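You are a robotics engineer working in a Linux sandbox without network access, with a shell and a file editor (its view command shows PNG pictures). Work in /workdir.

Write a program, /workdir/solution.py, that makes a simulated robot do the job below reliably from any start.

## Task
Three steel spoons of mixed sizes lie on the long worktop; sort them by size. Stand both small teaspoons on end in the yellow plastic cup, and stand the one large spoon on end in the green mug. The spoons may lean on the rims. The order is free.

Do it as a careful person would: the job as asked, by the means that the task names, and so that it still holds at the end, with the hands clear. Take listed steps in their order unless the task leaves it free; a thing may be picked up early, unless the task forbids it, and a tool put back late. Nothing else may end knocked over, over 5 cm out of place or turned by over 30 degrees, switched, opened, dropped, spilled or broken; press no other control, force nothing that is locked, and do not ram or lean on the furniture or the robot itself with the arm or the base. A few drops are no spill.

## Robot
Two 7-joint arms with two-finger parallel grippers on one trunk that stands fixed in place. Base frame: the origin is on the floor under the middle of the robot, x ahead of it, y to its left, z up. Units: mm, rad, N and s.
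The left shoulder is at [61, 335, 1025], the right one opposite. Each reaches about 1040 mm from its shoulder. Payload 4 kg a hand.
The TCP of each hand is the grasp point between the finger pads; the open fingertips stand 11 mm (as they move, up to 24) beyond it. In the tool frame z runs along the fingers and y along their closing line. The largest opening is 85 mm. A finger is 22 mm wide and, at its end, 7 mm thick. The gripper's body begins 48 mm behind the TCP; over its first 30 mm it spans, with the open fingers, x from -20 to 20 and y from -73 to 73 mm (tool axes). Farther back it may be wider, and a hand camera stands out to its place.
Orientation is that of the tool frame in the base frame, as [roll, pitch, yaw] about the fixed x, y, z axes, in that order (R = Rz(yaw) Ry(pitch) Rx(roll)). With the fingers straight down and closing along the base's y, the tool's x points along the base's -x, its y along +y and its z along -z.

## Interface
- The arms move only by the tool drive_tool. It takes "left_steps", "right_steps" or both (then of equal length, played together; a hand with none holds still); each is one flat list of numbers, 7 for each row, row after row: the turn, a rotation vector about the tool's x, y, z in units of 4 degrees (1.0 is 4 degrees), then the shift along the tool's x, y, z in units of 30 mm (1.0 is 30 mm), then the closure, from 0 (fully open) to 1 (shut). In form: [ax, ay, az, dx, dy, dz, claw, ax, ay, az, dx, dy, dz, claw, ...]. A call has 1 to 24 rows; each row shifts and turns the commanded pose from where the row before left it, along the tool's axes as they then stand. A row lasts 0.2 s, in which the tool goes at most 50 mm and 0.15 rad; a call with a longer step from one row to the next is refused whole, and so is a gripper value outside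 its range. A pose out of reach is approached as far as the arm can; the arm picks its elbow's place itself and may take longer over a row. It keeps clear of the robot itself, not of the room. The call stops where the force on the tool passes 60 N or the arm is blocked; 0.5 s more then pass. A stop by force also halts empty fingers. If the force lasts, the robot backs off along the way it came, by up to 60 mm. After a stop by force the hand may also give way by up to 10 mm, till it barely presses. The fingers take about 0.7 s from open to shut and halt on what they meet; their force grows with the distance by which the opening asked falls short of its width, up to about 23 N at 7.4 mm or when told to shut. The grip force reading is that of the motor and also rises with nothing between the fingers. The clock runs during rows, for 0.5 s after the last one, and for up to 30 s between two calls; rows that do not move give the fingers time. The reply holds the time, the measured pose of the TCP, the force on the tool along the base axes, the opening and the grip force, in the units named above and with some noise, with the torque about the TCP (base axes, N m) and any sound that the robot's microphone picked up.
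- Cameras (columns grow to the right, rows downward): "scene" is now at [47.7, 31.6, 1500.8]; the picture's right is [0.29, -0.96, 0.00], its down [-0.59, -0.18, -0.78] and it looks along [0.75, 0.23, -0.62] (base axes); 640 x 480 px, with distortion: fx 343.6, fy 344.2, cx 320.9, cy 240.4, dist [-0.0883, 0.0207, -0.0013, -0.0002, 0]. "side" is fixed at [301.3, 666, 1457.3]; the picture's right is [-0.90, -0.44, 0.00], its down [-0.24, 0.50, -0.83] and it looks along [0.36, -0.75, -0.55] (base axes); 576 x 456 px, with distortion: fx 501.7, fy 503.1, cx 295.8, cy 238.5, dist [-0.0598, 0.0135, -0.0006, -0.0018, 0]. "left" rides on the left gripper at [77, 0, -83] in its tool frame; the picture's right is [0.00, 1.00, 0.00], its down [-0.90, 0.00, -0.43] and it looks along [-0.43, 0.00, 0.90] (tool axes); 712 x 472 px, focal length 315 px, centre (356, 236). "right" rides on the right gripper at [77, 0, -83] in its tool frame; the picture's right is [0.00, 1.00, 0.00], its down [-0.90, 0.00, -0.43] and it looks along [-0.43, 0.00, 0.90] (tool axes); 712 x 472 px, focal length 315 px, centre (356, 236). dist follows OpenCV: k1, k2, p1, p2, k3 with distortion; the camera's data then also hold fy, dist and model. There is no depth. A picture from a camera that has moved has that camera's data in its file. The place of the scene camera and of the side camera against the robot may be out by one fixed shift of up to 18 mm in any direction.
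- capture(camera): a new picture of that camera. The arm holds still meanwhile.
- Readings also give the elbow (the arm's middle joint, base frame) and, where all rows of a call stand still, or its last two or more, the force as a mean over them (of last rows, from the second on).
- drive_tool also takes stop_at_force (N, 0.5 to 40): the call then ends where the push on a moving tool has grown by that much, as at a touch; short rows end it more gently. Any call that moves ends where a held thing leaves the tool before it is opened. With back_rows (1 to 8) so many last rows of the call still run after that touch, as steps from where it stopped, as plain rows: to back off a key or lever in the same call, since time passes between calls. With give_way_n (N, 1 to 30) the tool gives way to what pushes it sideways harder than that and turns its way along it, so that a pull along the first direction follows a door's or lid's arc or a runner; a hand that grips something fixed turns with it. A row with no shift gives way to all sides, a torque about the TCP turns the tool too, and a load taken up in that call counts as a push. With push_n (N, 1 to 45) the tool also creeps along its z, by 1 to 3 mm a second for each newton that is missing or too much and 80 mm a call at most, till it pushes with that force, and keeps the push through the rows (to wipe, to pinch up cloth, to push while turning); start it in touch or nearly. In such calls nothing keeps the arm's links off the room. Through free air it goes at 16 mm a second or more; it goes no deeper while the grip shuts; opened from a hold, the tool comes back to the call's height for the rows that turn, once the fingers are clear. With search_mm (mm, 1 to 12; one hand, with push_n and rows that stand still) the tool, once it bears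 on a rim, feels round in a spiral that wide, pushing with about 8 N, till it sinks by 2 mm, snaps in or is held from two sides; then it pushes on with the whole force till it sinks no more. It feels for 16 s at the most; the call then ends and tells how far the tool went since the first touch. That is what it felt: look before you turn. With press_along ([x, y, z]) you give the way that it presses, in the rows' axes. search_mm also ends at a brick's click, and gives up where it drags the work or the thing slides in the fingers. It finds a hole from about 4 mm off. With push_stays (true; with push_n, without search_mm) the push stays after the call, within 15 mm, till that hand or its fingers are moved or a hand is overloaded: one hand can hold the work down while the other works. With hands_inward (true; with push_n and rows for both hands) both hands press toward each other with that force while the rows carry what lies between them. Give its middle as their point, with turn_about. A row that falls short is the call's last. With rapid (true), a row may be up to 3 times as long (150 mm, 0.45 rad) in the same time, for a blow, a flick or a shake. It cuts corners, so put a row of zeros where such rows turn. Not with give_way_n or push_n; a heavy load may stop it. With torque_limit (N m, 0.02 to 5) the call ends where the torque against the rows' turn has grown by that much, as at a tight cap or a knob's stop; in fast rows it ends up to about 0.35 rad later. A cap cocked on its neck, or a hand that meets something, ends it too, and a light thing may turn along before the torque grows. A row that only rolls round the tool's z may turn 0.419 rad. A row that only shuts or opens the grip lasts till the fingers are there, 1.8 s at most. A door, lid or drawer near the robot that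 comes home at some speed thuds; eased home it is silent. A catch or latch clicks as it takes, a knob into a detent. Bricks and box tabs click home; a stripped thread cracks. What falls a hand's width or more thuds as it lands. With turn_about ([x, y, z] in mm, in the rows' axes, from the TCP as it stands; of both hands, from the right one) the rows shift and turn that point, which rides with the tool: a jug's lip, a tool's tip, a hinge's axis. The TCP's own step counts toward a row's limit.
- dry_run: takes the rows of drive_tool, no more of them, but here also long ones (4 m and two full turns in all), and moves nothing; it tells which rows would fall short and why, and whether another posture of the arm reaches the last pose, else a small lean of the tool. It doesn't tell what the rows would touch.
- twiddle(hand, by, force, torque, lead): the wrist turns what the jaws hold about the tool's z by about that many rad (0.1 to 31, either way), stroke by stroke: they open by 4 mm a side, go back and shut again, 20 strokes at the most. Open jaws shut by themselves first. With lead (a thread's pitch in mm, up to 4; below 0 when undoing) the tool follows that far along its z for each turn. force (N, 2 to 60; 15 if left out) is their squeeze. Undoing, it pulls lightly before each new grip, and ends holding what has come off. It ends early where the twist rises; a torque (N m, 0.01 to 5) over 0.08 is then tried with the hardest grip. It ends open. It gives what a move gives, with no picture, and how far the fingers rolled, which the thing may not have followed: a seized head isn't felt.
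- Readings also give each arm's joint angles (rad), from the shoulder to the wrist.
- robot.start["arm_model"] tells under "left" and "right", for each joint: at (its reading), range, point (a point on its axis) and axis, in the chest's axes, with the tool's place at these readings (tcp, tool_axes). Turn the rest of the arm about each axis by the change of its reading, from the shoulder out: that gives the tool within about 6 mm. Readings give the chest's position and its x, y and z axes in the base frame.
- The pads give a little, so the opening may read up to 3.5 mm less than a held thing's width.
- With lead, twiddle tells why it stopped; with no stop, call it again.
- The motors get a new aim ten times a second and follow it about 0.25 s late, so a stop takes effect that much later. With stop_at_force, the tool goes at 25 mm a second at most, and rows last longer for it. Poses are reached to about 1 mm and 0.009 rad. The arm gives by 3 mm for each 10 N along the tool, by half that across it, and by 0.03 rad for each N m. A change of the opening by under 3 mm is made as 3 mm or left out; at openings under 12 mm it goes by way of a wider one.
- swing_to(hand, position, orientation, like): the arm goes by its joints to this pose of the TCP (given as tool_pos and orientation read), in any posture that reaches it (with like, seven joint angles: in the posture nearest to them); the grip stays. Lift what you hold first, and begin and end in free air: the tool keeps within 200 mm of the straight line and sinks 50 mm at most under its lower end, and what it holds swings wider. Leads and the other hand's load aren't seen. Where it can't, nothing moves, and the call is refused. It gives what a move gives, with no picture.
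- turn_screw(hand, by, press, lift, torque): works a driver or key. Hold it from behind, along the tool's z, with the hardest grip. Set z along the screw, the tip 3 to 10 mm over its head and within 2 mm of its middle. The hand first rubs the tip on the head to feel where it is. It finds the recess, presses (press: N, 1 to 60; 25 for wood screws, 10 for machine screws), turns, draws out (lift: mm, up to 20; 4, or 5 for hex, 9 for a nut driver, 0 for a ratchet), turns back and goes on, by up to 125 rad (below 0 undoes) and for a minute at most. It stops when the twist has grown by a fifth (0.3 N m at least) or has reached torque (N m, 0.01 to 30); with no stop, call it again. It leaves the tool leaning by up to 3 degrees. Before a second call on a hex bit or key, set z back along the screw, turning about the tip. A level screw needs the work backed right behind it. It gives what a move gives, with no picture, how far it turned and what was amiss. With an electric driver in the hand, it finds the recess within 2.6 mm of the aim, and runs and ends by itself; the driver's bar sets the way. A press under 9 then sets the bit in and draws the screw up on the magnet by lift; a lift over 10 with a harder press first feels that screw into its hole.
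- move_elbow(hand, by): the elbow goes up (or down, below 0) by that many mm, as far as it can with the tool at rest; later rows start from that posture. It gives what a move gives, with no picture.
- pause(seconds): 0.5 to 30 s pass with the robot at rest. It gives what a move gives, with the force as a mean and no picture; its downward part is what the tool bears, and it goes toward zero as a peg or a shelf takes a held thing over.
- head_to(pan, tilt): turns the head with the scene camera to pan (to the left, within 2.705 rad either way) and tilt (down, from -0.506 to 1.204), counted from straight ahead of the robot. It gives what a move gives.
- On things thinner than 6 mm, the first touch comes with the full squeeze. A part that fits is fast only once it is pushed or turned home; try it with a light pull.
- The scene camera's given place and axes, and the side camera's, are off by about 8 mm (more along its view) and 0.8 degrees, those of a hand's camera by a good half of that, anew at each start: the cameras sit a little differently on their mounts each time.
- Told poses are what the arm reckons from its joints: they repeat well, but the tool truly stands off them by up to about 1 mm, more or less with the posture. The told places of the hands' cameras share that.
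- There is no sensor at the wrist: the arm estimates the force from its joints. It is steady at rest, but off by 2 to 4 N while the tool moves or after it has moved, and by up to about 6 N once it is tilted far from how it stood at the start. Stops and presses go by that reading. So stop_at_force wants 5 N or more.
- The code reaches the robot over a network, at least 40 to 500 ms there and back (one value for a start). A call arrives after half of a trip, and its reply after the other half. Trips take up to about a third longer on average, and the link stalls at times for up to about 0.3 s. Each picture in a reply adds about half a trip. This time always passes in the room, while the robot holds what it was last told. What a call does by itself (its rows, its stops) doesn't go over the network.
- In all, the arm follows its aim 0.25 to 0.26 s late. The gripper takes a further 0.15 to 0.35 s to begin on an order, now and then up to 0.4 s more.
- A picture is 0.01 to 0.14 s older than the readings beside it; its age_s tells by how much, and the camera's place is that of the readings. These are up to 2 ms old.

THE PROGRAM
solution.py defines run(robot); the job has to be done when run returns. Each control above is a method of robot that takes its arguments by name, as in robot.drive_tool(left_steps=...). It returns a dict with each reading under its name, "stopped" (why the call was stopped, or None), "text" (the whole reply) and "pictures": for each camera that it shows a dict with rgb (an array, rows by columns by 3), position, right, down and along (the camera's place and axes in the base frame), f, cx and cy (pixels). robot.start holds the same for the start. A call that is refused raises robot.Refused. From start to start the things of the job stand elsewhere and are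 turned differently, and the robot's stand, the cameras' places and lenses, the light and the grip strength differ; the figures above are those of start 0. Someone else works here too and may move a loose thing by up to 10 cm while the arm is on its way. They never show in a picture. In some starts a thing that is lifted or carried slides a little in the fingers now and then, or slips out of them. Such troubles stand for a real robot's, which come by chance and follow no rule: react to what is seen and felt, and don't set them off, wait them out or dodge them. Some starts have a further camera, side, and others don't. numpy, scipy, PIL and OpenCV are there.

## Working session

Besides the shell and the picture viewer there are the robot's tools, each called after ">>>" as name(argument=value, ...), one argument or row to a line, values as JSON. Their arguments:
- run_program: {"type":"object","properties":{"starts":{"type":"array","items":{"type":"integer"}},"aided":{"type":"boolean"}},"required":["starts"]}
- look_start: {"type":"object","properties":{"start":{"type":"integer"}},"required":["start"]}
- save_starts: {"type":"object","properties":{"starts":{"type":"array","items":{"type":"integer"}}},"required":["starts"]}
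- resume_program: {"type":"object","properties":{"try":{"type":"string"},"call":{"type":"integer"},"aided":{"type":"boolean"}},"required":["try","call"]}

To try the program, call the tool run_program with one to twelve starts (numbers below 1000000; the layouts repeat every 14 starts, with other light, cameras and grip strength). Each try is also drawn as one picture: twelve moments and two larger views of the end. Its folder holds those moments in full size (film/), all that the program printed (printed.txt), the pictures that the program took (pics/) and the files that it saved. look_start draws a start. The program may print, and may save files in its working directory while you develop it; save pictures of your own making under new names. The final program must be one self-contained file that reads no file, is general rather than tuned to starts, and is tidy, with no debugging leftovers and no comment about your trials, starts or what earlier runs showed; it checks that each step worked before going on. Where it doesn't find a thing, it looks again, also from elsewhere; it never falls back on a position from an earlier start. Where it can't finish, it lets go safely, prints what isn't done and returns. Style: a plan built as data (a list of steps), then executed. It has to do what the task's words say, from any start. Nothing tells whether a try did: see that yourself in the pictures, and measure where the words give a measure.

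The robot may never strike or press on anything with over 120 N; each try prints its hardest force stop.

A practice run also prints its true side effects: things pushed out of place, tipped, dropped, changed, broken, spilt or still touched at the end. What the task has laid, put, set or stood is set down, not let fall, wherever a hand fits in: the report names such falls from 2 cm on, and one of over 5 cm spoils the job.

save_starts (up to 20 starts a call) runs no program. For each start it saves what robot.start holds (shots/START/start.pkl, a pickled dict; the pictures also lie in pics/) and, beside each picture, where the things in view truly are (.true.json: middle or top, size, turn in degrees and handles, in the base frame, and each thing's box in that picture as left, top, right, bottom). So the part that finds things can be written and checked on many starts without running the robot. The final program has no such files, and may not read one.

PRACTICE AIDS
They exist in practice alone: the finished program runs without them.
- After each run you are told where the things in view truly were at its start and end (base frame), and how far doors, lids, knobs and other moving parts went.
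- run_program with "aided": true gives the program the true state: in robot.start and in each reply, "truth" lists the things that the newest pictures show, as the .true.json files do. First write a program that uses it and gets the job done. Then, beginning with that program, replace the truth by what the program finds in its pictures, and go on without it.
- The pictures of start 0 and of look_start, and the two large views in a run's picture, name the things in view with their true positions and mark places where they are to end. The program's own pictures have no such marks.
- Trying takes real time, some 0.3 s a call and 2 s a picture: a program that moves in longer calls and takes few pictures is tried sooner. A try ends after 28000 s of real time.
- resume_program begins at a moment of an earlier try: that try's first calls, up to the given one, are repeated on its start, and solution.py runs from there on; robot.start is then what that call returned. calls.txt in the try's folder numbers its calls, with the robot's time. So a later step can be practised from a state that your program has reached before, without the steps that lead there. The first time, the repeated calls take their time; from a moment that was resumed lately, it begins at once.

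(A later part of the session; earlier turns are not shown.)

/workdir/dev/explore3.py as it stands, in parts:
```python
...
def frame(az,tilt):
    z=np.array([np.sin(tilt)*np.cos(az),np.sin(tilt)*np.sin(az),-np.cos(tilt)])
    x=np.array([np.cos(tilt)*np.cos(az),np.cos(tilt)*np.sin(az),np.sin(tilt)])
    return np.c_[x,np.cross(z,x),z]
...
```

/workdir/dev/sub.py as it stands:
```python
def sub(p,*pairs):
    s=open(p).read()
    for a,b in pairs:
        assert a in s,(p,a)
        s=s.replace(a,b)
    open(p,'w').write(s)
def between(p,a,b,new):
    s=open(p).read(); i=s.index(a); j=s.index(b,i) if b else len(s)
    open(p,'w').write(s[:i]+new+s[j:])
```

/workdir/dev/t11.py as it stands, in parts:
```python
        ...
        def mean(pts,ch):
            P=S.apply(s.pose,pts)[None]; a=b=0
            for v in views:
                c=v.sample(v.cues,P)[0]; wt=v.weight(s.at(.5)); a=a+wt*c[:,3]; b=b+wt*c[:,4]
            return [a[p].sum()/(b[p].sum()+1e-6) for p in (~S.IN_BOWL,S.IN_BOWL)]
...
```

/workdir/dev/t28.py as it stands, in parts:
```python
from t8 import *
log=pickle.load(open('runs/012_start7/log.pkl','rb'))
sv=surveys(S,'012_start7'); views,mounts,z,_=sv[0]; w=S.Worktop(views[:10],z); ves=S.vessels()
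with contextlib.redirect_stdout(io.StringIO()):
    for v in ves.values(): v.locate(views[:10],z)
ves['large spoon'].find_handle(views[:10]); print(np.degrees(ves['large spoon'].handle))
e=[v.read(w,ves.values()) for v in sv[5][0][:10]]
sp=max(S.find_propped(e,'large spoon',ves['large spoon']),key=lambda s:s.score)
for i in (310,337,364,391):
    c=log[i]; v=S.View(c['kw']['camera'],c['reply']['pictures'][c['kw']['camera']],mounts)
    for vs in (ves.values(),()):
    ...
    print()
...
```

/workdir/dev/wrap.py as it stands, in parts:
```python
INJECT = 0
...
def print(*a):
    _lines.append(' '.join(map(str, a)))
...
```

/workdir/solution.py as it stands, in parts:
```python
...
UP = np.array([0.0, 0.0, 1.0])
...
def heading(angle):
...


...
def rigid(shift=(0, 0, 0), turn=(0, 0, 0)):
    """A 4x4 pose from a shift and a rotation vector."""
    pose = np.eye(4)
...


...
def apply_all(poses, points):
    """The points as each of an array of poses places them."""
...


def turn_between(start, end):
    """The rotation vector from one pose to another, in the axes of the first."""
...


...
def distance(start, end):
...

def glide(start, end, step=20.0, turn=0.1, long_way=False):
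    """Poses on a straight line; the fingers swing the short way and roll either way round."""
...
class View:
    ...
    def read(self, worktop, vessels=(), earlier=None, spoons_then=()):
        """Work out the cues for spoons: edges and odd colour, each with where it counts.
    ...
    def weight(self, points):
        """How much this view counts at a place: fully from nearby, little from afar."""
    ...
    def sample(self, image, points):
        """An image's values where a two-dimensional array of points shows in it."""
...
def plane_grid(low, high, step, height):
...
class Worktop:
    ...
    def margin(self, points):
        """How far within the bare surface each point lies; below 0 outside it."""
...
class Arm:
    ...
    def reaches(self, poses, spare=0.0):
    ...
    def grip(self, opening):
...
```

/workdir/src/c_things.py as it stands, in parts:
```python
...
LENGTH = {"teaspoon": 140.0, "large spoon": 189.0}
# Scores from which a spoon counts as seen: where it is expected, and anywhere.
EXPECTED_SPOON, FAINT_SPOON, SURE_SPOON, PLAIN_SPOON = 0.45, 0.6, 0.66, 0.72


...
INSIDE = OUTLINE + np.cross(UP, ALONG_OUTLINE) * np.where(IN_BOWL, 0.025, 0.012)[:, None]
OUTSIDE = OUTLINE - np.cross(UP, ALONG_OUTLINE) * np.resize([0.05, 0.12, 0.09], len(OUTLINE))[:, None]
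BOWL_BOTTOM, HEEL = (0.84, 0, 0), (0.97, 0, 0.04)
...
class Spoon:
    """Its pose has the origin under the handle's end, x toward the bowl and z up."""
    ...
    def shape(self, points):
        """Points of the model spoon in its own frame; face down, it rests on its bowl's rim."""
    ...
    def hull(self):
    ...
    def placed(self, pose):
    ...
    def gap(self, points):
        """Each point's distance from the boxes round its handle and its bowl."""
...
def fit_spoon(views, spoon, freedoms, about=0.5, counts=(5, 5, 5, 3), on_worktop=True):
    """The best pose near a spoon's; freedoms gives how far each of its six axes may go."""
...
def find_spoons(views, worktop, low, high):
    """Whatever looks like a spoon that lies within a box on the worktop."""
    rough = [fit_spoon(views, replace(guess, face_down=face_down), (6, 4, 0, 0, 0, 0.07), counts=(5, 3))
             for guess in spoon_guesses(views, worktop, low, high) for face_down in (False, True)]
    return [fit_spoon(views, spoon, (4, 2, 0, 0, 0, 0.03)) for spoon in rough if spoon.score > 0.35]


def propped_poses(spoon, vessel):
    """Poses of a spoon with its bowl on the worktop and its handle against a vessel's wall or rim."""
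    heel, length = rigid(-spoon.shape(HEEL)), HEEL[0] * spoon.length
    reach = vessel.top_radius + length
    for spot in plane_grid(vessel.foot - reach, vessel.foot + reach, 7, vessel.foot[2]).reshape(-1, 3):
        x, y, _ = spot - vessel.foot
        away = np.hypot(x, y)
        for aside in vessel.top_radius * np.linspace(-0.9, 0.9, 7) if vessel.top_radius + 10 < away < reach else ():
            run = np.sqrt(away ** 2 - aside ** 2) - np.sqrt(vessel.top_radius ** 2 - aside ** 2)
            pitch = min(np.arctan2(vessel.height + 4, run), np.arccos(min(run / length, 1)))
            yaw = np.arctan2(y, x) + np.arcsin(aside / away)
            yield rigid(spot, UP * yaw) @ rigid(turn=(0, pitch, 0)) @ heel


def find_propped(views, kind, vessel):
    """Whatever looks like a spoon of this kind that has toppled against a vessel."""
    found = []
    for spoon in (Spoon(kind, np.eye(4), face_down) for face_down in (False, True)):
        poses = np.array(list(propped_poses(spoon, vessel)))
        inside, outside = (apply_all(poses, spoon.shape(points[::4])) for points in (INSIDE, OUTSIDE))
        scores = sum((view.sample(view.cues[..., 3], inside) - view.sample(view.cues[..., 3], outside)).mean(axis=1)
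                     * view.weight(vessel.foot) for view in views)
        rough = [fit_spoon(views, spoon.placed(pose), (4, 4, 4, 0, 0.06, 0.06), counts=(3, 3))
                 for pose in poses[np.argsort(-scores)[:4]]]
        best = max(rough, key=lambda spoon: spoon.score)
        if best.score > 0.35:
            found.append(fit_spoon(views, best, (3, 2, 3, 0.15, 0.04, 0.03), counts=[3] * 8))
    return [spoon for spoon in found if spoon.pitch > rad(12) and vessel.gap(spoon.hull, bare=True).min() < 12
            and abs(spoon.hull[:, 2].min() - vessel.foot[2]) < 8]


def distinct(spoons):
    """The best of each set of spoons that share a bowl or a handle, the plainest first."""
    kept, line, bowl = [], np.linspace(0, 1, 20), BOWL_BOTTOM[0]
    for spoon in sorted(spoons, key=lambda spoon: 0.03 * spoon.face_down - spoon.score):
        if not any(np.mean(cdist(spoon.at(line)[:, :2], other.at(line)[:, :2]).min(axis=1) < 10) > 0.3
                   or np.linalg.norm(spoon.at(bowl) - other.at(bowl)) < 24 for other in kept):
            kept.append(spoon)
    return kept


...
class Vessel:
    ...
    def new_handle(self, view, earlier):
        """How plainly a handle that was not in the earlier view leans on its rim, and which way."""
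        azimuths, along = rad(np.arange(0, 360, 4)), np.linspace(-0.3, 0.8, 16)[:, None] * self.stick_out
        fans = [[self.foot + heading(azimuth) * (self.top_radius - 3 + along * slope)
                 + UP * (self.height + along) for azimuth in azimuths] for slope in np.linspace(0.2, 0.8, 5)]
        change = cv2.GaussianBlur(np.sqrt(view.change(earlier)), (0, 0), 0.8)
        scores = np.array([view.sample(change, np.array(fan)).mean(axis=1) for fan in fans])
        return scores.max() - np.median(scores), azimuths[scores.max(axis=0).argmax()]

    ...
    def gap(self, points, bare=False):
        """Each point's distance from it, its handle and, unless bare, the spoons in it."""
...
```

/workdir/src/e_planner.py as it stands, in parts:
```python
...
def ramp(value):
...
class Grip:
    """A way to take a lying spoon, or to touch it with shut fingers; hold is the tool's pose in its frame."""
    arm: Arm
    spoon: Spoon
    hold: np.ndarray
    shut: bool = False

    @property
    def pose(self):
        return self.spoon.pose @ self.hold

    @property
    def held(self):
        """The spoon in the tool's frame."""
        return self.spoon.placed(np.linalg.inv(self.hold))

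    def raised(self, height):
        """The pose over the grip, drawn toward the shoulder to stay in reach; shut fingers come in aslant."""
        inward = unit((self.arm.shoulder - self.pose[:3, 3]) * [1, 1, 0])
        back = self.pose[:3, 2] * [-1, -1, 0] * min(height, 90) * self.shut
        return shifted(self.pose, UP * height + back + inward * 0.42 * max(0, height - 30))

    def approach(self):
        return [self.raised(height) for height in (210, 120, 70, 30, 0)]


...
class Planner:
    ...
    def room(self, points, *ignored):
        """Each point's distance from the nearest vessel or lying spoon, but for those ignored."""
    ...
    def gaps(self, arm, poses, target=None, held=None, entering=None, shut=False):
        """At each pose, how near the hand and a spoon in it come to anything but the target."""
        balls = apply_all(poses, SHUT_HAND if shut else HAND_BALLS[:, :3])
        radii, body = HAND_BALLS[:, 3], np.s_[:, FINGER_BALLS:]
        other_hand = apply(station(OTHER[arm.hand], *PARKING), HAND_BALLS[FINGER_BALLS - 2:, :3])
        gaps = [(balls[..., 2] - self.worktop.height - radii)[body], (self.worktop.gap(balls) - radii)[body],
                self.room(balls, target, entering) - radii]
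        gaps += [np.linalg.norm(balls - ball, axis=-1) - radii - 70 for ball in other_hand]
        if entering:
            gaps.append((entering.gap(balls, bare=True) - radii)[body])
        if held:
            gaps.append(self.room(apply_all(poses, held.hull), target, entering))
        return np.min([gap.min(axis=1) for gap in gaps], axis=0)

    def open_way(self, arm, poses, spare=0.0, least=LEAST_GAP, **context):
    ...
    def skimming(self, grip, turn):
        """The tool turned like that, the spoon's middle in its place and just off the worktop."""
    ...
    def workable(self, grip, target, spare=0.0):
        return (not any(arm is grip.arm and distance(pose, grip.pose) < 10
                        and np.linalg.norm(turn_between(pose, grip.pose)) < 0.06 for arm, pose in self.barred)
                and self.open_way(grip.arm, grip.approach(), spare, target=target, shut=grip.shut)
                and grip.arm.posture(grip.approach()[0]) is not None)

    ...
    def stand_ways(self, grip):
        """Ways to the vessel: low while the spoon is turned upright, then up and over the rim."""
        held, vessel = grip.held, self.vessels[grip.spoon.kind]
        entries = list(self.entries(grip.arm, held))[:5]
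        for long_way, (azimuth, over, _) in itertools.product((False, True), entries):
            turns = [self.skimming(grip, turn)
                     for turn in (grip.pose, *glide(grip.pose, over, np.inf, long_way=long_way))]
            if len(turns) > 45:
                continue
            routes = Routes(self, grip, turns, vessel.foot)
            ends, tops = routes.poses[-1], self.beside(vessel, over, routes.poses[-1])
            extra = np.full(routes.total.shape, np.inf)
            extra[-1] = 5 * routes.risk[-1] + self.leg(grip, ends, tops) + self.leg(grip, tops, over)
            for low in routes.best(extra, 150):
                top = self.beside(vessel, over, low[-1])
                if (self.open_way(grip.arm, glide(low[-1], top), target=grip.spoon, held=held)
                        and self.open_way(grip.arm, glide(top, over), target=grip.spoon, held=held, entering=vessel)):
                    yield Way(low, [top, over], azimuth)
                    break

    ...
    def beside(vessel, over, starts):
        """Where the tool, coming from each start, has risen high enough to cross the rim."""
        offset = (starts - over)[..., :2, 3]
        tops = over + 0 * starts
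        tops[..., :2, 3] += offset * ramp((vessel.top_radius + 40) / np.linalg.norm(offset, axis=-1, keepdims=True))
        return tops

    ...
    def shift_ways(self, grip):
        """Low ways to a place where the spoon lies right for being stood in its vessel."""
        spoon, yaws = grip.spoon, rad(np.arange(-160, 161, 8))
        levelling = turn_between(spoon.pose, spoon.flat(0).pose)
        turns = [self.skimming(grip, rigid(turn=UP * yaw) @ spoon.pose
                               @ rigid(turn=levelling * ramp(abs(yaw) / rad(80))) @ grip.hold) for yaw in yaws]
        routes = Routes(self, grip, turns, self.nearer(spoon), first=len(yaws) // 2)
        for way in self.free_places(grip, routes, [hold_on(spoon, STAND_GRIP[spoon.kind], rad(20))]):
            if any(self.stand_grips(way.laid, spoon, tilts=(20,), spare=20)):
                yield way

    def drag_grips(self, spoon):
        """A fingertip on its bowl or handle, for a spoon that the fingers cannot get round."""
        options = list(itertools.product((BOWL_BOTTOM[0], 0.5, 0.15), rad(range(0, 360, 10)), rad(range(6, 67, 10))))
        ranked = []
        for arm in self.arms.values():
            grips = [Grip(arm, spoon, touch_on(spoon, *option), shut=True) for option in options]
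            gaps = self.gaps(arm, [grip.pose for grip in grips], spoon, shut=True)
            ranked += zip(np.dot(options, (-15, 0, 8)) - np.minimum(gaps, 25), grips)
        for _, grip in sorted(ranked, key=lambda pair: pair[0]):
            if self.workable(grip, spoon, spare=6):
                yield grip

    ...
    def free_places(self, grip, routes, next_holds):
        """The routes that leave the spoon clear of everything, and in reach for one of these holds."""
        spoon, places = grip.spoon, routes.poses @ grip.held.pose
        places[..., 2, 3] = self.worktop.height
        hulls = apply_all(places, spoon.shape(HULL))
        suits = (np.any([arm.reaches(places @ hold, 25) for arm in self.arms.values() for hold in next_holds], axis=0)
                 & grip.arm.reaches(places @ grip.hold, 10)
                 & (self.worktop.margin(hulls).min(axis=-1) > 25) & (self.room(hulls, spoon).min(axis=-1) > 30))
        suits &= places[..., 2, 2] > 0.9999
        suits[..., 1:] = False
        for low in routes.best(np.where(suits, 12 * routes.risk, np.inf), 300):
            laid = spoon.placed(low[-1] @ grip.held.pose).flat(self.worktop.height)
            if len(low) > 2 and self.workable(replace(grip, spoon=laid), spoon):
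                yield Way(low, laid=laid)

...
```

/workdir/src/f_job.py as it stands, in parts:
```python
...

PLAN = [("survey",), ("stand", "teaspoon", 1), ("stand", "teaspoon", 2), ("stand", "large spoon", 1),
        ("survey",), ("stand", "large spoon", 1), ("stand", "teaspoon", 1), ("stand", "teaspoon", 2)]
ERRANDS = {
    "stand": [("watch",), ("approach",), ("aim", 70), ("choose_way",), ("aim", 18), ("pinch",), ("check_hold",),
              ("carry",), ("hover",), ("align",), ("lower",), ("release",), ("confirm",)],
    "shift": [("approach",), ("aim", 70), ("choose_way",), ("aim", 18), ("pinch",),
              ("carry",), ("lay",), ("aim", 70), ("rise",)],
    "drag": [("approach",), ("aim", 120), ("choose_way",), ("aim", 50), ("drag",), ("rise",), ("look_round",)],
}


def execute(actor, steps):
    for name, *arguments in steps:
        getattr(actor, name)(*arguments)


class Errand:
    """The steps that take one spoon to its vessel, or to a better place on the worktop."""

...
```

```bash
cd /workdir && python3 - <<'E'
import sys; sys.path.insert(0,'dev')
from sub import *
between('src/c_things.py','def propped_poses','def distinct','''def propped_poses(spoon, vessel):
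    """Poses of a spoon with its bowl on the worktop and its handle against a vessel's wall or rim."""
    heel, length, radius = rigid(-spoon.shape(HEEL)), HEEL[0] * spoon.length, vessel.top_radius
    reach = radius + length
    for offset in plane_grid((-reach, -reach), (reach, reach), 7, 0.0).reshape(-1, 3):
        away = np.linalg.norm(offset)
        if not radius + 10 < away < reach:
            continue
        for aside in radius * np.linspace(-0.9, 0.9, 7):
            span = np.sqrt(away ** 2 - aside ** 2) - np.sqrt(radius ** 2 - aside ** 2)
            pitch = min(np.arctan2(vessel.height + 4, span), np.arccos(min(span / length, 1)))
            yaw = np.arctan2(offset[1], offset[0]) + np.arcsin(aside / away)
            yield rigid(vessel.foot + offset, UP * yaw) @ rigid(turn=(0, pitch, 0)) @ heel


def find_propped(views, kind, vessel):
    """Whatever looks like a spoon of this kind that has toppled against a vessel."""
    for face_down in (False, True):
        model = Spoon(kind, np.eye(4), face_down)
        poses = np.array(list(propped_poses(model, vessel)))
        inside, outside = (apply_all(poses, model.shape(points[::4])) for points in (INSIDE, OUTSIDE))
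        scores = sum((view.sample(view.cues[..., 3], inside) - view.sample(view.cues[..., 3], outside))
                     * view.weight(vessel.foot) for view in views).mean(axis=1)
        rough = max((fit_spoon(views, model.placed(pose), (4, 4, 4, 0, 0.06, 0.06), counts=(3, 3))
                     for pose in poses[np.argsort(-scores)[:4]]), key=lambda spoon: spoon.score)
        if rough.score < ROUGH_SPOON:
            continue
        spoon = fit_spoon(views, rough, (3, 2, 3, 0.15, 0.04, 0.03), counts=[3] * 8)
        if (spoon.pitch > rad(12) and vessel.gap(spoon.hull, bare=True).min() < 12
                and abs(spoon.hull[:, 2].min() - vessel.foot[2]) < 8):
            yield spoon


''')
sub('src/c_things.py',
("""# Scores from which a spoon counts as seen: where it is expected, and anywhere.
EXPECTED_SPOON, FAINT_SPOON, SURE_SPOON, PLAIN_SPOON = 0.45, 0.6, 0.66, 0.72
""","""# Scores from which a shape is worth a finer fit, counts where a spoon is expected, and counts anywhere.
ROUGH_SPOON, EXPECTED_SPOON = 0.35, 0.45
FAINT_SPOON, SURE_SPOON, PLAIN_SPOON = 0.6, 0.66, 0.72
"""),
("for spoon in rough if spoon.score > 0.35]","for spoon in rough if spoon.score > ROUGH_SPOON]"),
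("""        fans = [[self.foot + heading(azimuth) * (self.top_radius - 3 + along * slope)
                 + UP * (self.height + along) for azimuth in azimuths] for slope in np.linspace(0.2, 0.8, 5)]
""","""        fans = [[self.foot + heading(azimuth) * (self.top_radius - 3 + along * slope)
                 + UP * (self.height + along) for azimuth in azimuths]
                for slope in np.linspace(0.2, 0.8, 5)]
"""))
sub('src/e_planner.py',
('''"""A way to take a lying spoon, or to touch it with shut fingers; hold is the tool's pose in its frame."""''',
 '''"""A way to take a spoon, or to touch it with shut fingers; hold is the tool's pose in its frame."""'''),
('''"""The pose over the grip, drawn toward the shoulder to stay in reach; shut fingers come in aslant."""''',
 '''"""The pose over the grip, drawn toward the shoulder for reach; shut fingers come in aslant."""'''),
("""        gaps = [(balls[..., 2] - self.worktop.height - radii)[body], (self.worktop.gap(balls) - radii)[body],
                self.room(balls, target, entering) - radii]
""","""        gaps = [(balls[..., 2] - self.worktop.height - radii)[body],
                (self.worktop.gap(balls) - radii)[body], self.room(balls, target, entering) - radii]
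"""),
("""        return (not any(arm is grip.arm and distance(pose, grip.pose) < 10
                        and np.linalg.norm(turn_between(pose, grip.pose)) < 0.06 for arm, pose in self.barred)
                and self.open_way(""","""        failed = any(arm is grip.arm and distance(pose, grip.pose) < 10
                     and np.linalg.norm(turn_between(pose, grip.pose)) < 0.06 for arm, pose in self.barred)
        return (not failed and self.open_way("""),
("""                if (self.open_way(grip.arm, glide(low[-1], top), target=grip.spoon, held=held)
                        and self.open_way(grip.arm, glide(top, over), target=grip.spoon, held=held, entering=vessel)):
""","""                if all(self.open_way(grip.arm, leg, target=grip.spoon, held=held, entering=entering)
                       for leg, entering in ((glide(low[-1], top), None), (glide(top, over), vessel))):
"""),
("""        tops = over + 0 * starts
        tops[..., :2, 3] += offset * ramp((vessel.top_radius + 40) / np.linalg.norm(offset, axis=-1, keepdims=True))
""","""        share = ramp((vessel.top_radius + 40) / np.linalg.norm(offset, axis=-1, keepdims=True))
        tops = np.broadcast_to(over, starts.shape).copy()
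        tops[..., :2, 3] += offset * share
"""),
("""        turns = [self.skimming(grip, rigid(turn=UP * yaw) @ spoon.pose
                               @ rigid(turn=levelling * ramp(abs(yaw) / rad(80))) @ grip.hold) for yaw in yaws]
""","""        poses = [rigid(turn=UP * yaw) @ spoon.pose @ rigid(turn=levelling * ramp(abs(yaw) / rad(80)))
                 for yaw in yaws]
        turns = [self.skimming(grip, pose @ grip.hold) for pose in poses]
"""),
("""        options = list(itertools.product((BOWL_BOTTOM[0], 0.5, 0.15), rad(range(0, 360, 10)), rad(range(6, 67, 10))))
""","""        fractions, azimuths, tilts = (0.84, 0.5, 0.15), rad(range(0, 360, 10)), rad(range(6, 67, 10))
        options = list(itertools.product(fractions, azimuths, tilts))
"""),
("""        suits = (np.any([arm.reaches(places @ hold, 25) for arm in self.arms.values() for hold in next_holds], axis=0)
                 & grip.arm.reaches(places @ grip.hold, 10)
                 & (self.worktop.margin(hulls).min(axis=-1) > 25) & (self.room(hulls, spoon).min(axis=-1) > 30))
        suits &= places[..., 2, 2] > 0.9999
        suits[..., 1:] = False
""","""        in_reach = [arm.reaches(places @ hold, 25) for arm in self.arms.values() for hold in next_holds]
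        level = places[..., 2, 2] > 0.9999
        clear = np.minimum(self.worktop.margin(hulls) - 25, self.room(hulls, spoon) - 30).min(axis=-1) > 0
        suits = level & clear & np.any(in_reach, axis=0) & grip.arm.reaches(places @ grip.hold, 10)
        suits[..., 1:] = False
"""),
('''"""Low ways to a place where the spoon lies right for being stood in its vessel."""''','''"""Low ways to a place where the spoon lies level, and right for being stood in its vessel."""'''))
between('src/f_job.py','PLAN = [','def execute','''PLAN = [
    ("survey",),
    ("stand", "teaspoon", 1), ("stand", "teaspoon", 2), ("stand", "large spoon", 1),
    # A check of the worktop; whatever still lies there gets a second turn.
    ("survey",),
    ("stand", "large spoon", 1), ("stand", "teaspoon", 1), ("stand", "teaspoon", 2),
]
ERRANDS = {
    "stand": [("watch",), ("approach",), ("aim", 70), ("choose_way",), ("aim", 18), ("pinch",),
              ("check_hold",), ("carry",), ("hover",), ("align",), ("lower",), ("release",), ("confirm",)],
    "shift": [("approach",), ("aim", 70), ("choose_way",), ("aim", 18), ("pinch",),
              ("carry",), ("lay",), ("aim", 70), ("rise",)],
    "drag": [("approach",), ("aim", 120), ("choose_way",), ("aim", 50), ("drag",),
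             ("rise",), ("look_round",)],
}


''')
E
dev/build.sh final; awk 'length>110{print FILENAME":"FNR": "length": "$0}' solution.py; grep -c "DEBUG\|INJECT" solution.py; grep -n "print(" solution.py; grep -n "open(\|pickle\|truth" solution.py; python3 dev/t8.py | cut -c1-200; python3 dev/t28.py 2>&1 | tail -3
```

```text
0
1462:                print(f"Trying again with a {kind}: {trouble}.")
1474:            print(f"{outcome}: {len(vessel.holds)} of {count} {kind}(s) in the {vessel.name}.")
1482:        print(f"Giving up: {trouble}.")
0 | tea l [20  0] 1s n23 | tea l [0 0] 1s n3 shift | tea l [20  0] 1s n22 | lar r [-18   0] 0s n3 shift | lar l [20  0] 0s n25
1 | tea r [20  0] 1s n31 | tea l [0 0] 1s n7 shift | tea l [20  0] 0s n18 | lar r [-18   0] 0s n3 shift | lar l [20  0] 1s n27
2 | tea l [20  0] 1s n25 | tea r [20  0] 1s n24 | lar r [-18   8] 0s n3 shift | lar l [20  0] 0s n28
3 | tea l [20  0] 1s n33 | tea r [20  0] 1s n24 | lar r [20  0] 1s n28
4 | tea l [20  0] 1s n27 | tea r [20  0] 1s n24 | lar l [0 0] 1s n3 shift | lar l [20  0] 1s n28
5 | tea r [20  0] 1s n25 | tea l [-9  0] 1s n7 shift | tea l [20  0] 1s n22 | lar r [20  0] 0s n25
6 | tea l [-9  0] 1s n10 shift | tea l [20  0] 1s n24 | tea r [-9  0] 1s n9 shift | tea r [20  0] 1s n25 | lar r [20  0] 1s n25
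7 | tea l [20  0] 1s n26 | tea r [-18   0] 1s n7 shift | tea r [20  0] 1s n24 | lar r [20  0] 1s n28
8 | tea l [20  0] 1s n23 | tea r [0 0] 1s n8 shift | tea r [20  0] 1s n24 | lar r [0 0] 1s n3 shift | lar r [20  0] 0s n24
9 | tea r [20  0] 1s n24 | tea l [0 0] 1s n4 shift | tea l [20  0] 1s n22 | lar l [20  0] 1s n34
10 | tea l [20  0] 1s n27 | tea l [-9  0] 1s n10 shift | tea l [20  0] 0s n18 | lar l [0 8] 1s n3 shift | lar l [20  0] 0s n25
11 | tea r [10  0] 1s n15 | tea l [0 0] 1s n8 shift | tea l [20  0] 0s n18 | lar r [20  0] 1s n22
12 | tea l [0 0] 1s n7 shift | tea l [20  0] 1s n18 | tea r [0 0] 1s n9 shift | tea r [20  0] 1s n26 | lar l [20  0] 1s n33
13 | tea r [20  0] 1s n25 | tea l [0 0] 1s n5 shift | tea l [20  0] 1s n23 | lar l [-36   0] 0s n3 shift | lar r [20  0] 0s n25
364 0.84 [ 0.49 -4.8   3.17] | 364 0.77 [-1.86 -1.12 -0.26] | 
391 0.88 [ 0.4  -2.32  1.62] | 391 0.85 [ 0.24 -2.44  1.61] | 
stand ('right', array([73.95,  0.  , 26.31]), array([20., -0.]))
```

```bash
cd /workdir && wc -l solution.py && python -c "import ast;ast.parse(open('solution.py').read());print('ok')" && grep -n "DEBUG\|INJECT\|open(" solution.py | head; ls
```

```text
1485 solution.py
ok
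dev
pics
runs
shots
solution.py
src
start0
v
```

>>> run_program(
  starts=[28,29,30,31,32,33,34,35,36,37,38,39],
)

```text
start 28: the program ran to its end; ended at 543 s after 206 calls; force stops 0; side effects: none; picture: runs/015_start28/film.png
truly, at the start (base frame, mm): teaspoon middle [731.0, 241.0, 797.0], turned -124.0 degrees; plastic cup middle [834.0, 88.0, 840.0], turned -143.0 degrees; spoon middle [720.0, 20.0, 799.0], turned -90.0 degrees; mug middle [949.0, -107.0, 837.0], turned -82.0 degrees; teaspoon middle [650.0, -63.0, 797.0], turned -99.0 degrees
truly, at the end (base frame, mm): teaspoon middle [850.0, 86.0, 859.0], turned -180.0 degrees; plastic cup middle [834.0, 88.0, 840.0], turned -143.0 degrees; spoon middle [972.0, -92.0, 872.0], turned 174.0 degrees; mug middle [948.0, -107.0, 837.0], turned -82.0 degrees; teaspoon middle [854.0, 82.0, 861.0], turned 167.0 degrees
truly, parts that move: top drawer slides from 0 (shut) to 400 (open) mm: 0 at the start, 0 to 0 on the way, 0 at the end; filter cupboard door turns from 0 (shut) to 88 (open) degrees: 0 at the start, 0 to 0 on the way, 0 at the end; kitchen scale tare button slides from 0 (shut) to 2 (open) mm: -0 at the start, -0 to -0 on the way, -0 at the end; middle drawer slides from 0 (shut) to 400 (open) mm: 0 at the start, 0 to 0 on the way, 0 at the end
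Trying again with a teaspoon: the spoon slipped out.
Done: 2 of 2 teaspoon(s) in the yellow cup.
Done: 1 of 1 large spoon(s) in the green mug.

start 29: the program ran to its end; ended at 1129 s after 387 calls; force stops 0; side effects: none; picture: runs/015_start29/film.png
truly, at the start (base frame, mm): teaspoon middle [703.0, 197.0, 797.0], turned 149.0 degrees; plastic cup middle [842.0, 53.0, 840.0], turned -168.0 degrees; spoon middle [752.0, -24.0, 799.0], turned -98.0 degrees; mug middle [902.0, -170.0, 837.0], turned -142.0 degrees; teaspoon middle [691.0, -363.0, 797.0], turned 42.0 degrees
truly, at the end (base frame, mm): teaspoon middle [857.0, 50.0, 859.0], turned 155.0 degrees; plastic cup middle [842.0, 53.0, 840.0], turned -168.0 degrees; spoon middle [942.0, -156.0, 873.0], turned -176.0 degrees; mug middle [902.0, -170.0, 837.0], turned -142.0 degrees; teaspoon middle [837.0, 30.0, 861.0], turned 55.0 degrees
truly, parts that move: top drawer slides from 0 (shut) to 400 (open) mm: 0 at the start, 0 to 0 on the way, 0 at the end; corner cupboard door turns from 0 (shut) to 80 (open) degrees: 0 at the start, 0 to 0 on the way, 0 at the end; filter cupboard door turns from 0 (shut) to 88 (open) degrees: 0 at the start, 0 to 0 on the way, 0 at the end; kitchen scale tare button slides from 0 (shut) to 2 (open) mm: -0 at the start, -0 to -0 on the way, -0 at the end; middle drawer slides from 0 (shut) to 400 (open) mm: 0 at the start, 0 to 0 on the way, 0 at the end; kettle switch turns from 0 (shut) to 14 (open) degrees: 0 at the start, 0 to 0 on the way, 0 at the end; kettle lid turns from 0 (shut) to 82 (open) degrees: -0 at the start, -0 to -0 on the way, -0 at the end
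Trying again with a teaspoon: the spoon slipped out.
Trying again with a large spoon: the spoon slipped out.
Trying again with a large spoon: the spoon slipped out.
Trying again with a large spoon: the spoon slipped out.
Trying again with a large spoon: the spoon is not where it was.
Done: 2 of 2 teaspoon(s) in the yellow cup.
Done: 1 of 1 large spoon(s) in the green mug.

start 30: the program ran to its end; ended at 336 s after 133 calls; force stops 0; side effects: none; picture: runs/015_start30/film.png
truly, at the start (base frame, mm): teaspoon middle [786.0, 224.0, 797.0], turned -81.0 degrees; plastic cup middle [944.0, 14.0, 840.0], turned 75.0 degrees; spoon middle [770.0, 20.0, 799.0], turned -90.0 degrees; mug middle [811.0, -202.0, 837.0], turned -139.0 degrees; teaspoon middle [690.0, -75.0, 797.0], turned 94.0 degrees
truly, at the end (base frame, mm): teaspoon middle [963.0, 6.0, 860.0], turned 151.0 degrees; plastic cup middle [944.0, 14.0, 840.0], turned 75.0 degrees; spoon middle [849.0, -202.0, 873.0], turned 153.0 degrees; mug middle [811.0, -202.0, 837.0], turned -139.0 degrees; teaspoon middle [959.0, 20.0, 859.0], turned -160.0 degrees
truly, parts that move: top drawer slides from 0 (shut) to 400 (open) mm: 0 at the start, 0 to 0 on the way, 0 at the end; middle drawer slides from 0 (shut) to 400 (open) mm: 0 at the start, 0 to 0 on the way, 0 at the end; kitchen scale tare button slides from 0 (shut) to 2 (open) mm: -0 at the start, -0 to -0 on the way, -0 at the end; filter cupboard door turns from 0 (shut) to 88 (open) degrees: 0 at the start, 0 to 0 on the way, 0 at the end
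Done: 2 of 2 teaspoon(s) in the yellow cup.
Done: 1 of 1 large spoon(s) in the green mug.

start 31: the program ran to its end; ended at 593 s after 189 calls; force stops 0; side effects: none; picture: runs/015_start31/film.png
truly, at the start (base frame, mm): teaspoon middle [737.0, 180.0, 797.0], turned -16.0 degrees; plastic cup middle [885.0, 14.0, 840.0], turned -6.0 degrees; spoon middle [767.0, -127.0, 799.0], turned 52.0 degrees; mug middle [978.0, -160.0, 837.0], turned -156.0 degrees; teaspoon middle [711.0, -323.0, 797.0], turned -49.0 degrees
truly, at the end (base frame, mm): teaspoon middle [897.0, 10.0, 857.0], turned 174.0 degrees; plastic cup middle [885.0, 14.0, 840.0], turned -6.0 degrees; spoon middle [1020.0, -147.0, 873.0], turned -166.0 degrees; mug middle [978.0, -160.0, 837.0], turned -156.0 degrees; teaspoon middle [903.0, 22.0, 860.0], turned -157.0 degrees
truly, parts that move: top drawer slides from 0 (shut) to 400 (open) mm: 0 at the start, 0 to 0 on the way, 0 at the end; middle drawer slides from 0 (shut) to 400 (open) mm: 0 at the start, 0 to 0 on the way, 0 at the end; filter cupboard door turns from 0 (shut) to 88 (open) degrees: 0 at the start, 0 to 0 on the way, 0 at the end; kitchen scale tare button slides from 0 (shut) to 2 (open) mm: -0 at the start, -0 to -0 on the way, -0 at the end; kettle lid turns from 0 (shut) to 82 (open) degrees: -0 at the start, -0 to -0 on the way, -0 at the end
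Trying again with a teaspoon: the spoon slipped out.
Trying again with a large spoon: the spoon slipped out.
Done: 2 of 2 teaspoon(s) in the yellow cup.
Done: 1 of 1 large spoon(s) in the green mug.

start 32: the program ran to its end; ended at 350 s after 135 calls; force stops 0; side effects: none; picture: runs/015_start32/film.png
truly, at the start (base frame, mm): teaspoon middle [730.0, 437.0, 797.0], turned -64.0 degrees; plastic cup middle [825.0, 125.0, 840.0], turned 44.0 degrees; spoon middle [709.0, 84.0, 799.0], turned -88.0 degrees; mug middle [823.0, -183.0, 837.0], turned 17.0 degrees; teaspoon middle [709.0, -318.0, 797.0], turned 106.0 degrees
truly, at the end (base frame, mm): teaspoon middle [845.0, 124.0, 860.0], turned 170.0 degrees; plastic cup middle [825.0, 125.0, 840.0], turned 44.0 degrees; spoon middle [828.0, -204.0, 873.0], turned 144.0 degrees; mug middle [823.0, -183.0, 837.0], turned 17.0 degrees; teaspoon middle [839.0, 133.0, 859.0], turned -154.0 degrees
truly, parts that move: top drawer slides from 0 (shut) to 400 (open) mm: 0 at the start, 0 to 0 on the way, 0 at the end; middle drawer slides from 0 (shut) to 400 (open) mm: 0 at the start, 0 to 0 on the way, 0 at the end; kitchen scale tare button slides from 0 (shut) to 2 (open) mm: -0 at the start, -0 to -0 on the way, -0 at the end; kettle switch turns from 0 (shut) to 14 (open) degrees: 0 at the start, 0 to 0 on the way, 0 at the end; corner cupboard door turns from 0 (shut) to 80 (open) degrees: 0 at the start, 0 to 0 on the way, 0 at the end; filter cupboard door turns from 0 (shut) to 88 (open) degrees: 0 at the start, 0 to 0 on the way, 0 at the end; kettle lid turns from 0 (shut) to 82 (open) degrees: -0 at the start, -0 to -0 on the way, -0 at the end
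Done: 2 of 2 teaspoon(s) in the yellow cup.
Done: 1 of 1 large spoon(s) in the green mug.

start 33: the program ran to its end; ended at 462 s after 164 calls; force stops 0; side effects: none; picture: runs/015_start33/film.png
truly, at the start (base frame, mm): teaspoon middle [773.0, 146.0, 797.0], turned 126.0 degrees; plastic cup middle [941.0, -42.0, 840.0], turned -172.0 degrees; spoon middle [755.0, -92.0, 799.0], turned 77.0 degrees; mug middle [881.0, -210.0, 837.0], turned -96.0 degrees; teaspoon middle [756.0, -420.0, 797.0], turned -95.0 degrees
truly, at the end (base frame, mm): teaspoon middle [950.0, -39.0, 857.0], turned -159.0 degrees; plastic cup middle [941.0, -42.0, 840.0], turned -172.0 degrees; spoon middle [911.0, -188.0, 873.0], turned -168.0 degrees; mug middle [881.0, -210.0, 837.0], turned -96.0 degrees; teaspoon middle [957.0, -37.0, 859.0], turned -162.0 degrees
truly, parts that move: corner cupboard door turns from 0 (shut) to 80 (open) degrees: 0 at the start, 0 to 0 on the way, 0 at the end; filter cupboard door turns from 0 (shut) to 88 (open) degrees: 0 at the start, 0 to 0 on the way, 0 at the end; top drawer slides from 0 (shut) to 400 (open) mm: 0 at the start, 0 to 0 on the way, 0 at the end; kitchen scale tare button slides from 0 (shut) to 2 (open) mm: -0 at the start, -0 to -0 on the way, -0 at the end; middle drawer slides from 0 (shut) to 400 (open) mm: 0 at the start, 0 to 0 on the way, 0 at the end
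Trying again with a teaspoon: the spoon is not where it was.
Done: 2 of 2 teaspoon(s) in the yellow cup.
Done: 1 of 1 large spoon(s) in the green mug.

start 34: the program ran to its end; ended at 498 s after 187 calls; force stops 0; side effects: none; picture: runs/015_start34/film.png
truly, at the start (base frame, mm): teaspoon middle [782.0, 295.0, 797.0], turned -163.0 degrees; plastic cup middle [855.0, 18.0, 840.0], turned -163.0 degrees; spoon middle [733.0, 8.0, 799.0], turned 65.0 degrees; mug middle [896.0, -270.0, 837.0], turned 157.0 degrees; teaspoon middle [801.0, -486.0, 797.0], turned 148.0 degrees
truly, at the end (base frame, mm): teaspoon middle [877.0, 10.0, 862.0], turned 146.0 degrees; plastic cup middle [855.0, 18.0, 840.0], turned -163.0 degrees; spoon middle [939.0, -278.0, 872.0], turned 178.0 degrees; mug middle [896.0, -270.0, 837.0], turned 157.0 degrees; teaspoon middle [874.0, 27.0, 861.0], turned -151.0 degrees
truly, parts that move: top drawer slides from 0 (shut) to 400 (open) mm: 0 at the start, 0 to 0 on the way, 0 at the end; middle drawer slides from 0 (shut) to 400 (open) mm: 0 at the start, 0 to 0 on the way, 0 at the end; kitchen scale tare button slides from 0 (shut) to 2 (open) mm: -0 at the start, -0 to -0 on the way, -0 at the end; kettle switch turns from 0 (shut) to 14 (open) degrees: 0 at the start, 0 to 0 on the way, 0 at the end; corner cupboard door turns from 0 (shut) to 80 (open) degrees: 0 at the start, 0 to 0 on the way, 0 at the end; filter cupboard door turns from 0 (shut) to 88 (open) degrees: 0 at the start, 0 to 0 on the way, 0 at the end; kettle lid turns from 0 (shut) to 82 (open) degrees: -0 at the start, -0 to -0 on the way, -0 at the end
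Trying again with a large spoon: the spoon slipped out.
Done: 2 of 2 teaspoon(s) in the yellow cup.
Done: 1 of 1 large spoon(s) in the green mug.

start 35: the program ran to its end; ended at 391 s after 134 calls; force stops 0; side effects: none; picture: runs/015_start35/film.png
truly, at the start (base frame, mm): teaspoon middle [691.0, 372.0, 797.0], turned -72.0 degrees; plastic cup middle [840.0, 60.0, 840.0], turned 85.0 degrees; spoon middle [708.0, -37.0, 799.0], turned 48.0 degrees; mug middle [821.0, -238.0, 837.0], turned -175.0 degrees; teaspoon middle [823.0, -383.0, 797.0], turned 148.0 degrees
truly, at the end (base frame, mm): teaspoon middle [859.0, 55.0, 860.0], turned 160.0 degrees; plastic cup middle [840.0, 60.0, 840.0], turned 85.0 degrees; spoon middle [865.0, -234.0, 872.0], turned -175.0 degrees; mug middle [821.0, -238.0, 837.0], turned -175.0 degrees; teaspoon middle [854.0, 69.0, 859.0], turned -156.0 degrees
truly, parts that move: top drawer slides from 0 (shut) to 400 (open) mm: 0 at the start, 0 to 0 on the way, 0 at the end; middle drawer slides from 0 (shut) to 400 (open) mm: 0 at the start, 0 to 0 on the way, 0 at the end; kitchen scale tare button slides from 0 (shut) to 2 (open) mm: -0 at the start, -0 to -0 on the way, -0 at the end; kettle switch turns from 0 (shut) to 14 (open) degrees: 0 at the start, 0 to 0 on the way, 0 at the end; kettle lid turns from 0 (shut) to 82 (open) degrees: -0 at the start, -0 to -0 on the way, -0 at the end; corner cupboard door turns from 0 (shut) to 80 (open) degrees: 0 at the start, 0 to 0 on the way, 0 at the end; filter cupboard door turns from 0 (shut) to 88 (open) degrees: 0 at the start, 0 to 0 on the way, 0 at the end
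Done: 2 of 2 teaspoon(s) in the yellow cup.
Done: 1 of 1 large spoon(s) in the green mug.

start 36: the program ran to its end; ended at 397 s after 151 calls; force stops 0; side effects: none; picture: runs/015_start36/film.png
truly, at the start (base frame, mm): teaspoon middle [696.0, 367.0, 797.0], turned -99.0 degrees; plastic cup middle [807.0, 49.0, 840.0], turned -4.0 degrees; spoon middle [730.0, -101.0, 799.0], turned -81.0 degrees; mug middle [880.0, -240.0, 837.0], turned 179.0 degrees; teaspoon middle [716.0, -311.0, 797.0], turned 157.0 degrees
truly, at the end (base frame, mm): teaspoon middle [826.0, 40.0, 861.0], turned 151.0 degrees; plastic cup middle [807.0, 49.0, 840.0], turned -4.0 degrees; spoon middle [925.0, -239.0, 873.0], turned -178.0 degrees; mug middle [880.0, -240.0, 837.0], turned 179.0 degrees; teaspoon middle [819.0, 54.0, 857.0], turned -164.0 degrees
truly, parts that move: top drawer slides from 0 (shut) to 400 (open) mm: 0 at the start, 0 to 0 on the way, 0 at the end; middle drawer slides from 0 (shut) to 400 (open) mm: 0 at the start, 0 to 0 on the way, 0 at the end; kitchen scale tare button slides from 0 (shut) to 2 (open) mm: -0 at the start, -0 to -0 on the way, -0 at the end; filter cupboard door turns from 0 (shut) to 88 (open) degrees: 0 at the start, 0 to 0 on the way, 0 at the end; kettle lid turns from 0 (shut) to 82 (open) degrees: -0 at the start, -0 to -0 on the way, -0 at the end
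Done: 2 of 2 teaspoon(s) in the yellow cup.
Done: 1 of 1 large spoon(s) in the green mug.

start 37: the program ran to its end; ended at 528 s after 184 calls; force stops 0; side effects: none; picture: runs/015_start37/film.png
truly, at the start (base frame, mm): teaspoon middle [750.0, 378.0, 797.0], turned -119.0 degrees; plastic cup middle [824.0, 83.0, 840.0], turned -61.0 degrees; spoon middle [692.0, 108.0, 799.0], turned -70.0 degrees; mug middle [862.0, -115.0, 837.0], turned 16.0 degrees; teaspoon middle [684.0, -226.0, 797.0], turned -41.0 degrees
truly, at the end (base frame, mm): teaspoon middle [841.0, 79.0, 859.0], turned 171.0 degrees; plastic cup middle [824.0, 83.0, 840.0], turned -61.0 degrees; spoon middle [869.0, -133.0, 873.0], turned 144.0 degrees; mug middle [862.0, -115.0, 837.0], turned 16.0 degrees; teaspoon middle [842.0, 91.0, 861.0], turned -148.0 degrees
truly, parts that move: filter cupboard door turns from 0 (shut) to 88 (open) degrees: 0 at the start, 0 to 0 on the way, 0 at the end; top drawer slides from 0 (shut) to 400 (open) mm: 0 at the start, 0 to 0 on the way, 0 at the end; kitchen scale tare button slides from 0 (shut) to 2 (open) mm: -0 at the start, -0 to -0 on the way, -0 at the end; middle drawer slides from 0 (shut) to 400 (open) mm: 0 at the start, 0 to 0 on the way, 0 at the end; kettle switch turns from 0 (shut) to 14 (open) degrees: 0 at the start, 0 to 0 on the way, 0 at the end; kettle lid turns from 0 (shut) to 82 (open) degrees: -0 at the start, -0 to -0 on the way, -0 at the end
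Trying again with a teaspoon: the spoon is not where it was.
Done: 2 of 2 teaspoon(s) in the yellow cup.
Done: 1 of 1 large spoon(s) in the green mug.

start 38: the program ran to its end; ended at 370 s after 151 calls; force stops 0; side effects: none; picture: runs/015_start38/film.png
truly, at the start (base frame, mm): teaspoon middle [731.0, 289.0, 797.0], turned 176.0 degrees; plastic cup middle [813.0, 129.0, 840.0], turned -114.0 degrees; spoon middle [720.0, 70.0, 799.0], turned -90.0 degrees; mug middle [921.0, -10.0, 837.0], turned 74.0 degrees; teaspoon middle [640.0, -32.0, 797.0], turned -88.0 degrees
truly, at the end (base frame, mm): teaspoon middle [827.0, 123.0, 859.0], turned 163.0 degrees; plastic cup middle [813.0, 129.0, 840.0], turned -114.0 degrees; spoon middle [943.0, -30.0, 873.0], turned 170.0 degrees; mug middle [921.0, -10.0, 837.0], turned 75.0 degrees; teaspoon middle [832.0, 123.0, 860.0], turned 164.0 degrees
truly, parts that move: filter cupboard door turns from 0 (shut) to 88 (open) degrees: 0 at the start, 0 to 0 on the way, 0 at the end; top drawer slides from 0 (shut) to 400 (open) mm: 0 at the start, 0 to 0 on the way, 0 at the end; kitchen scale tare button slides from 0 (shut) to 2 (open) mm: -0 at the start, -0 to -0 on the way, -0 at the end; middle drawer slides from 0 (shut) to 400 (open) mm: 0 at the start, 0 to 0 on the way, 0 at the end
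Done: 2 of 2 teaspoon(s) in the yellow cup.
Done: 1 of 1 large spoon(s) in the green mug.

start 39: the program ran to its end; ended at 556 s after 181 calls; force stops 0; side effects: none; picture: runs/015_start39/film.png
truly, at the start (base frame, mm): teaspoon middle [695.0, 146.0, 797.0], turned 155.0 degrees; plastic cup middle [819.0, 34.0, 840.0], turned -102.0 degrees; spoon middle [696.0, -51.0, 799.0], turned 93.0 degrees; mug middle [864.0, -239.0, 837.0], turned -158.0 degrees; teaspoon middle [699.0, -345.0, 797.0], turned -162.0 degrees
truly, at the end (base frame, mm): teaspoon middle [828.0, 30.0, 856.0], turned 167.0 degrees; plastic cup middle [819.0, 34.0, 840.0], turned -102.0 degrees; spoon middle [907.0, -229.0, 873.0], turned -174.0 degrees; mug middle [864.0, -239.0, 837.0], turned -158.0 degrees; teaspoon middle [836.0, 40.0, 860.0], turned -147.0 degrees
truly, parts that move: top drawer slides from 0 (shut) to 400 (open) mm: 0 at the start, 0 to 0 on the way, 0 at the end; filter cupboard door turns from 0 (shut) to 88 (open) degrees: 0 at the start, 0 to 0 on the way, 0 at the end; kitchen scale tare button slides from 0 (shut) to 2 (open) mm: -0 at the start, -0 to -0 on the way, -0 at the end; middle drawer slides from 0 (shut) to 400 (open) mm: 0 at the start, 0 to 0 on the way, 0 at the end; kettle lid turns from 0 (shut) to 82 (open) degrees: -0 at the start, -0 to -0 on the way, -0 at the end
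Trying again with a teaspoon: the spoon is not where it was.
Done: 2 of 2 teaspoon(s) in the yellow cup.
Done: 1 of 1 large spoon(s) in the green mug.
```

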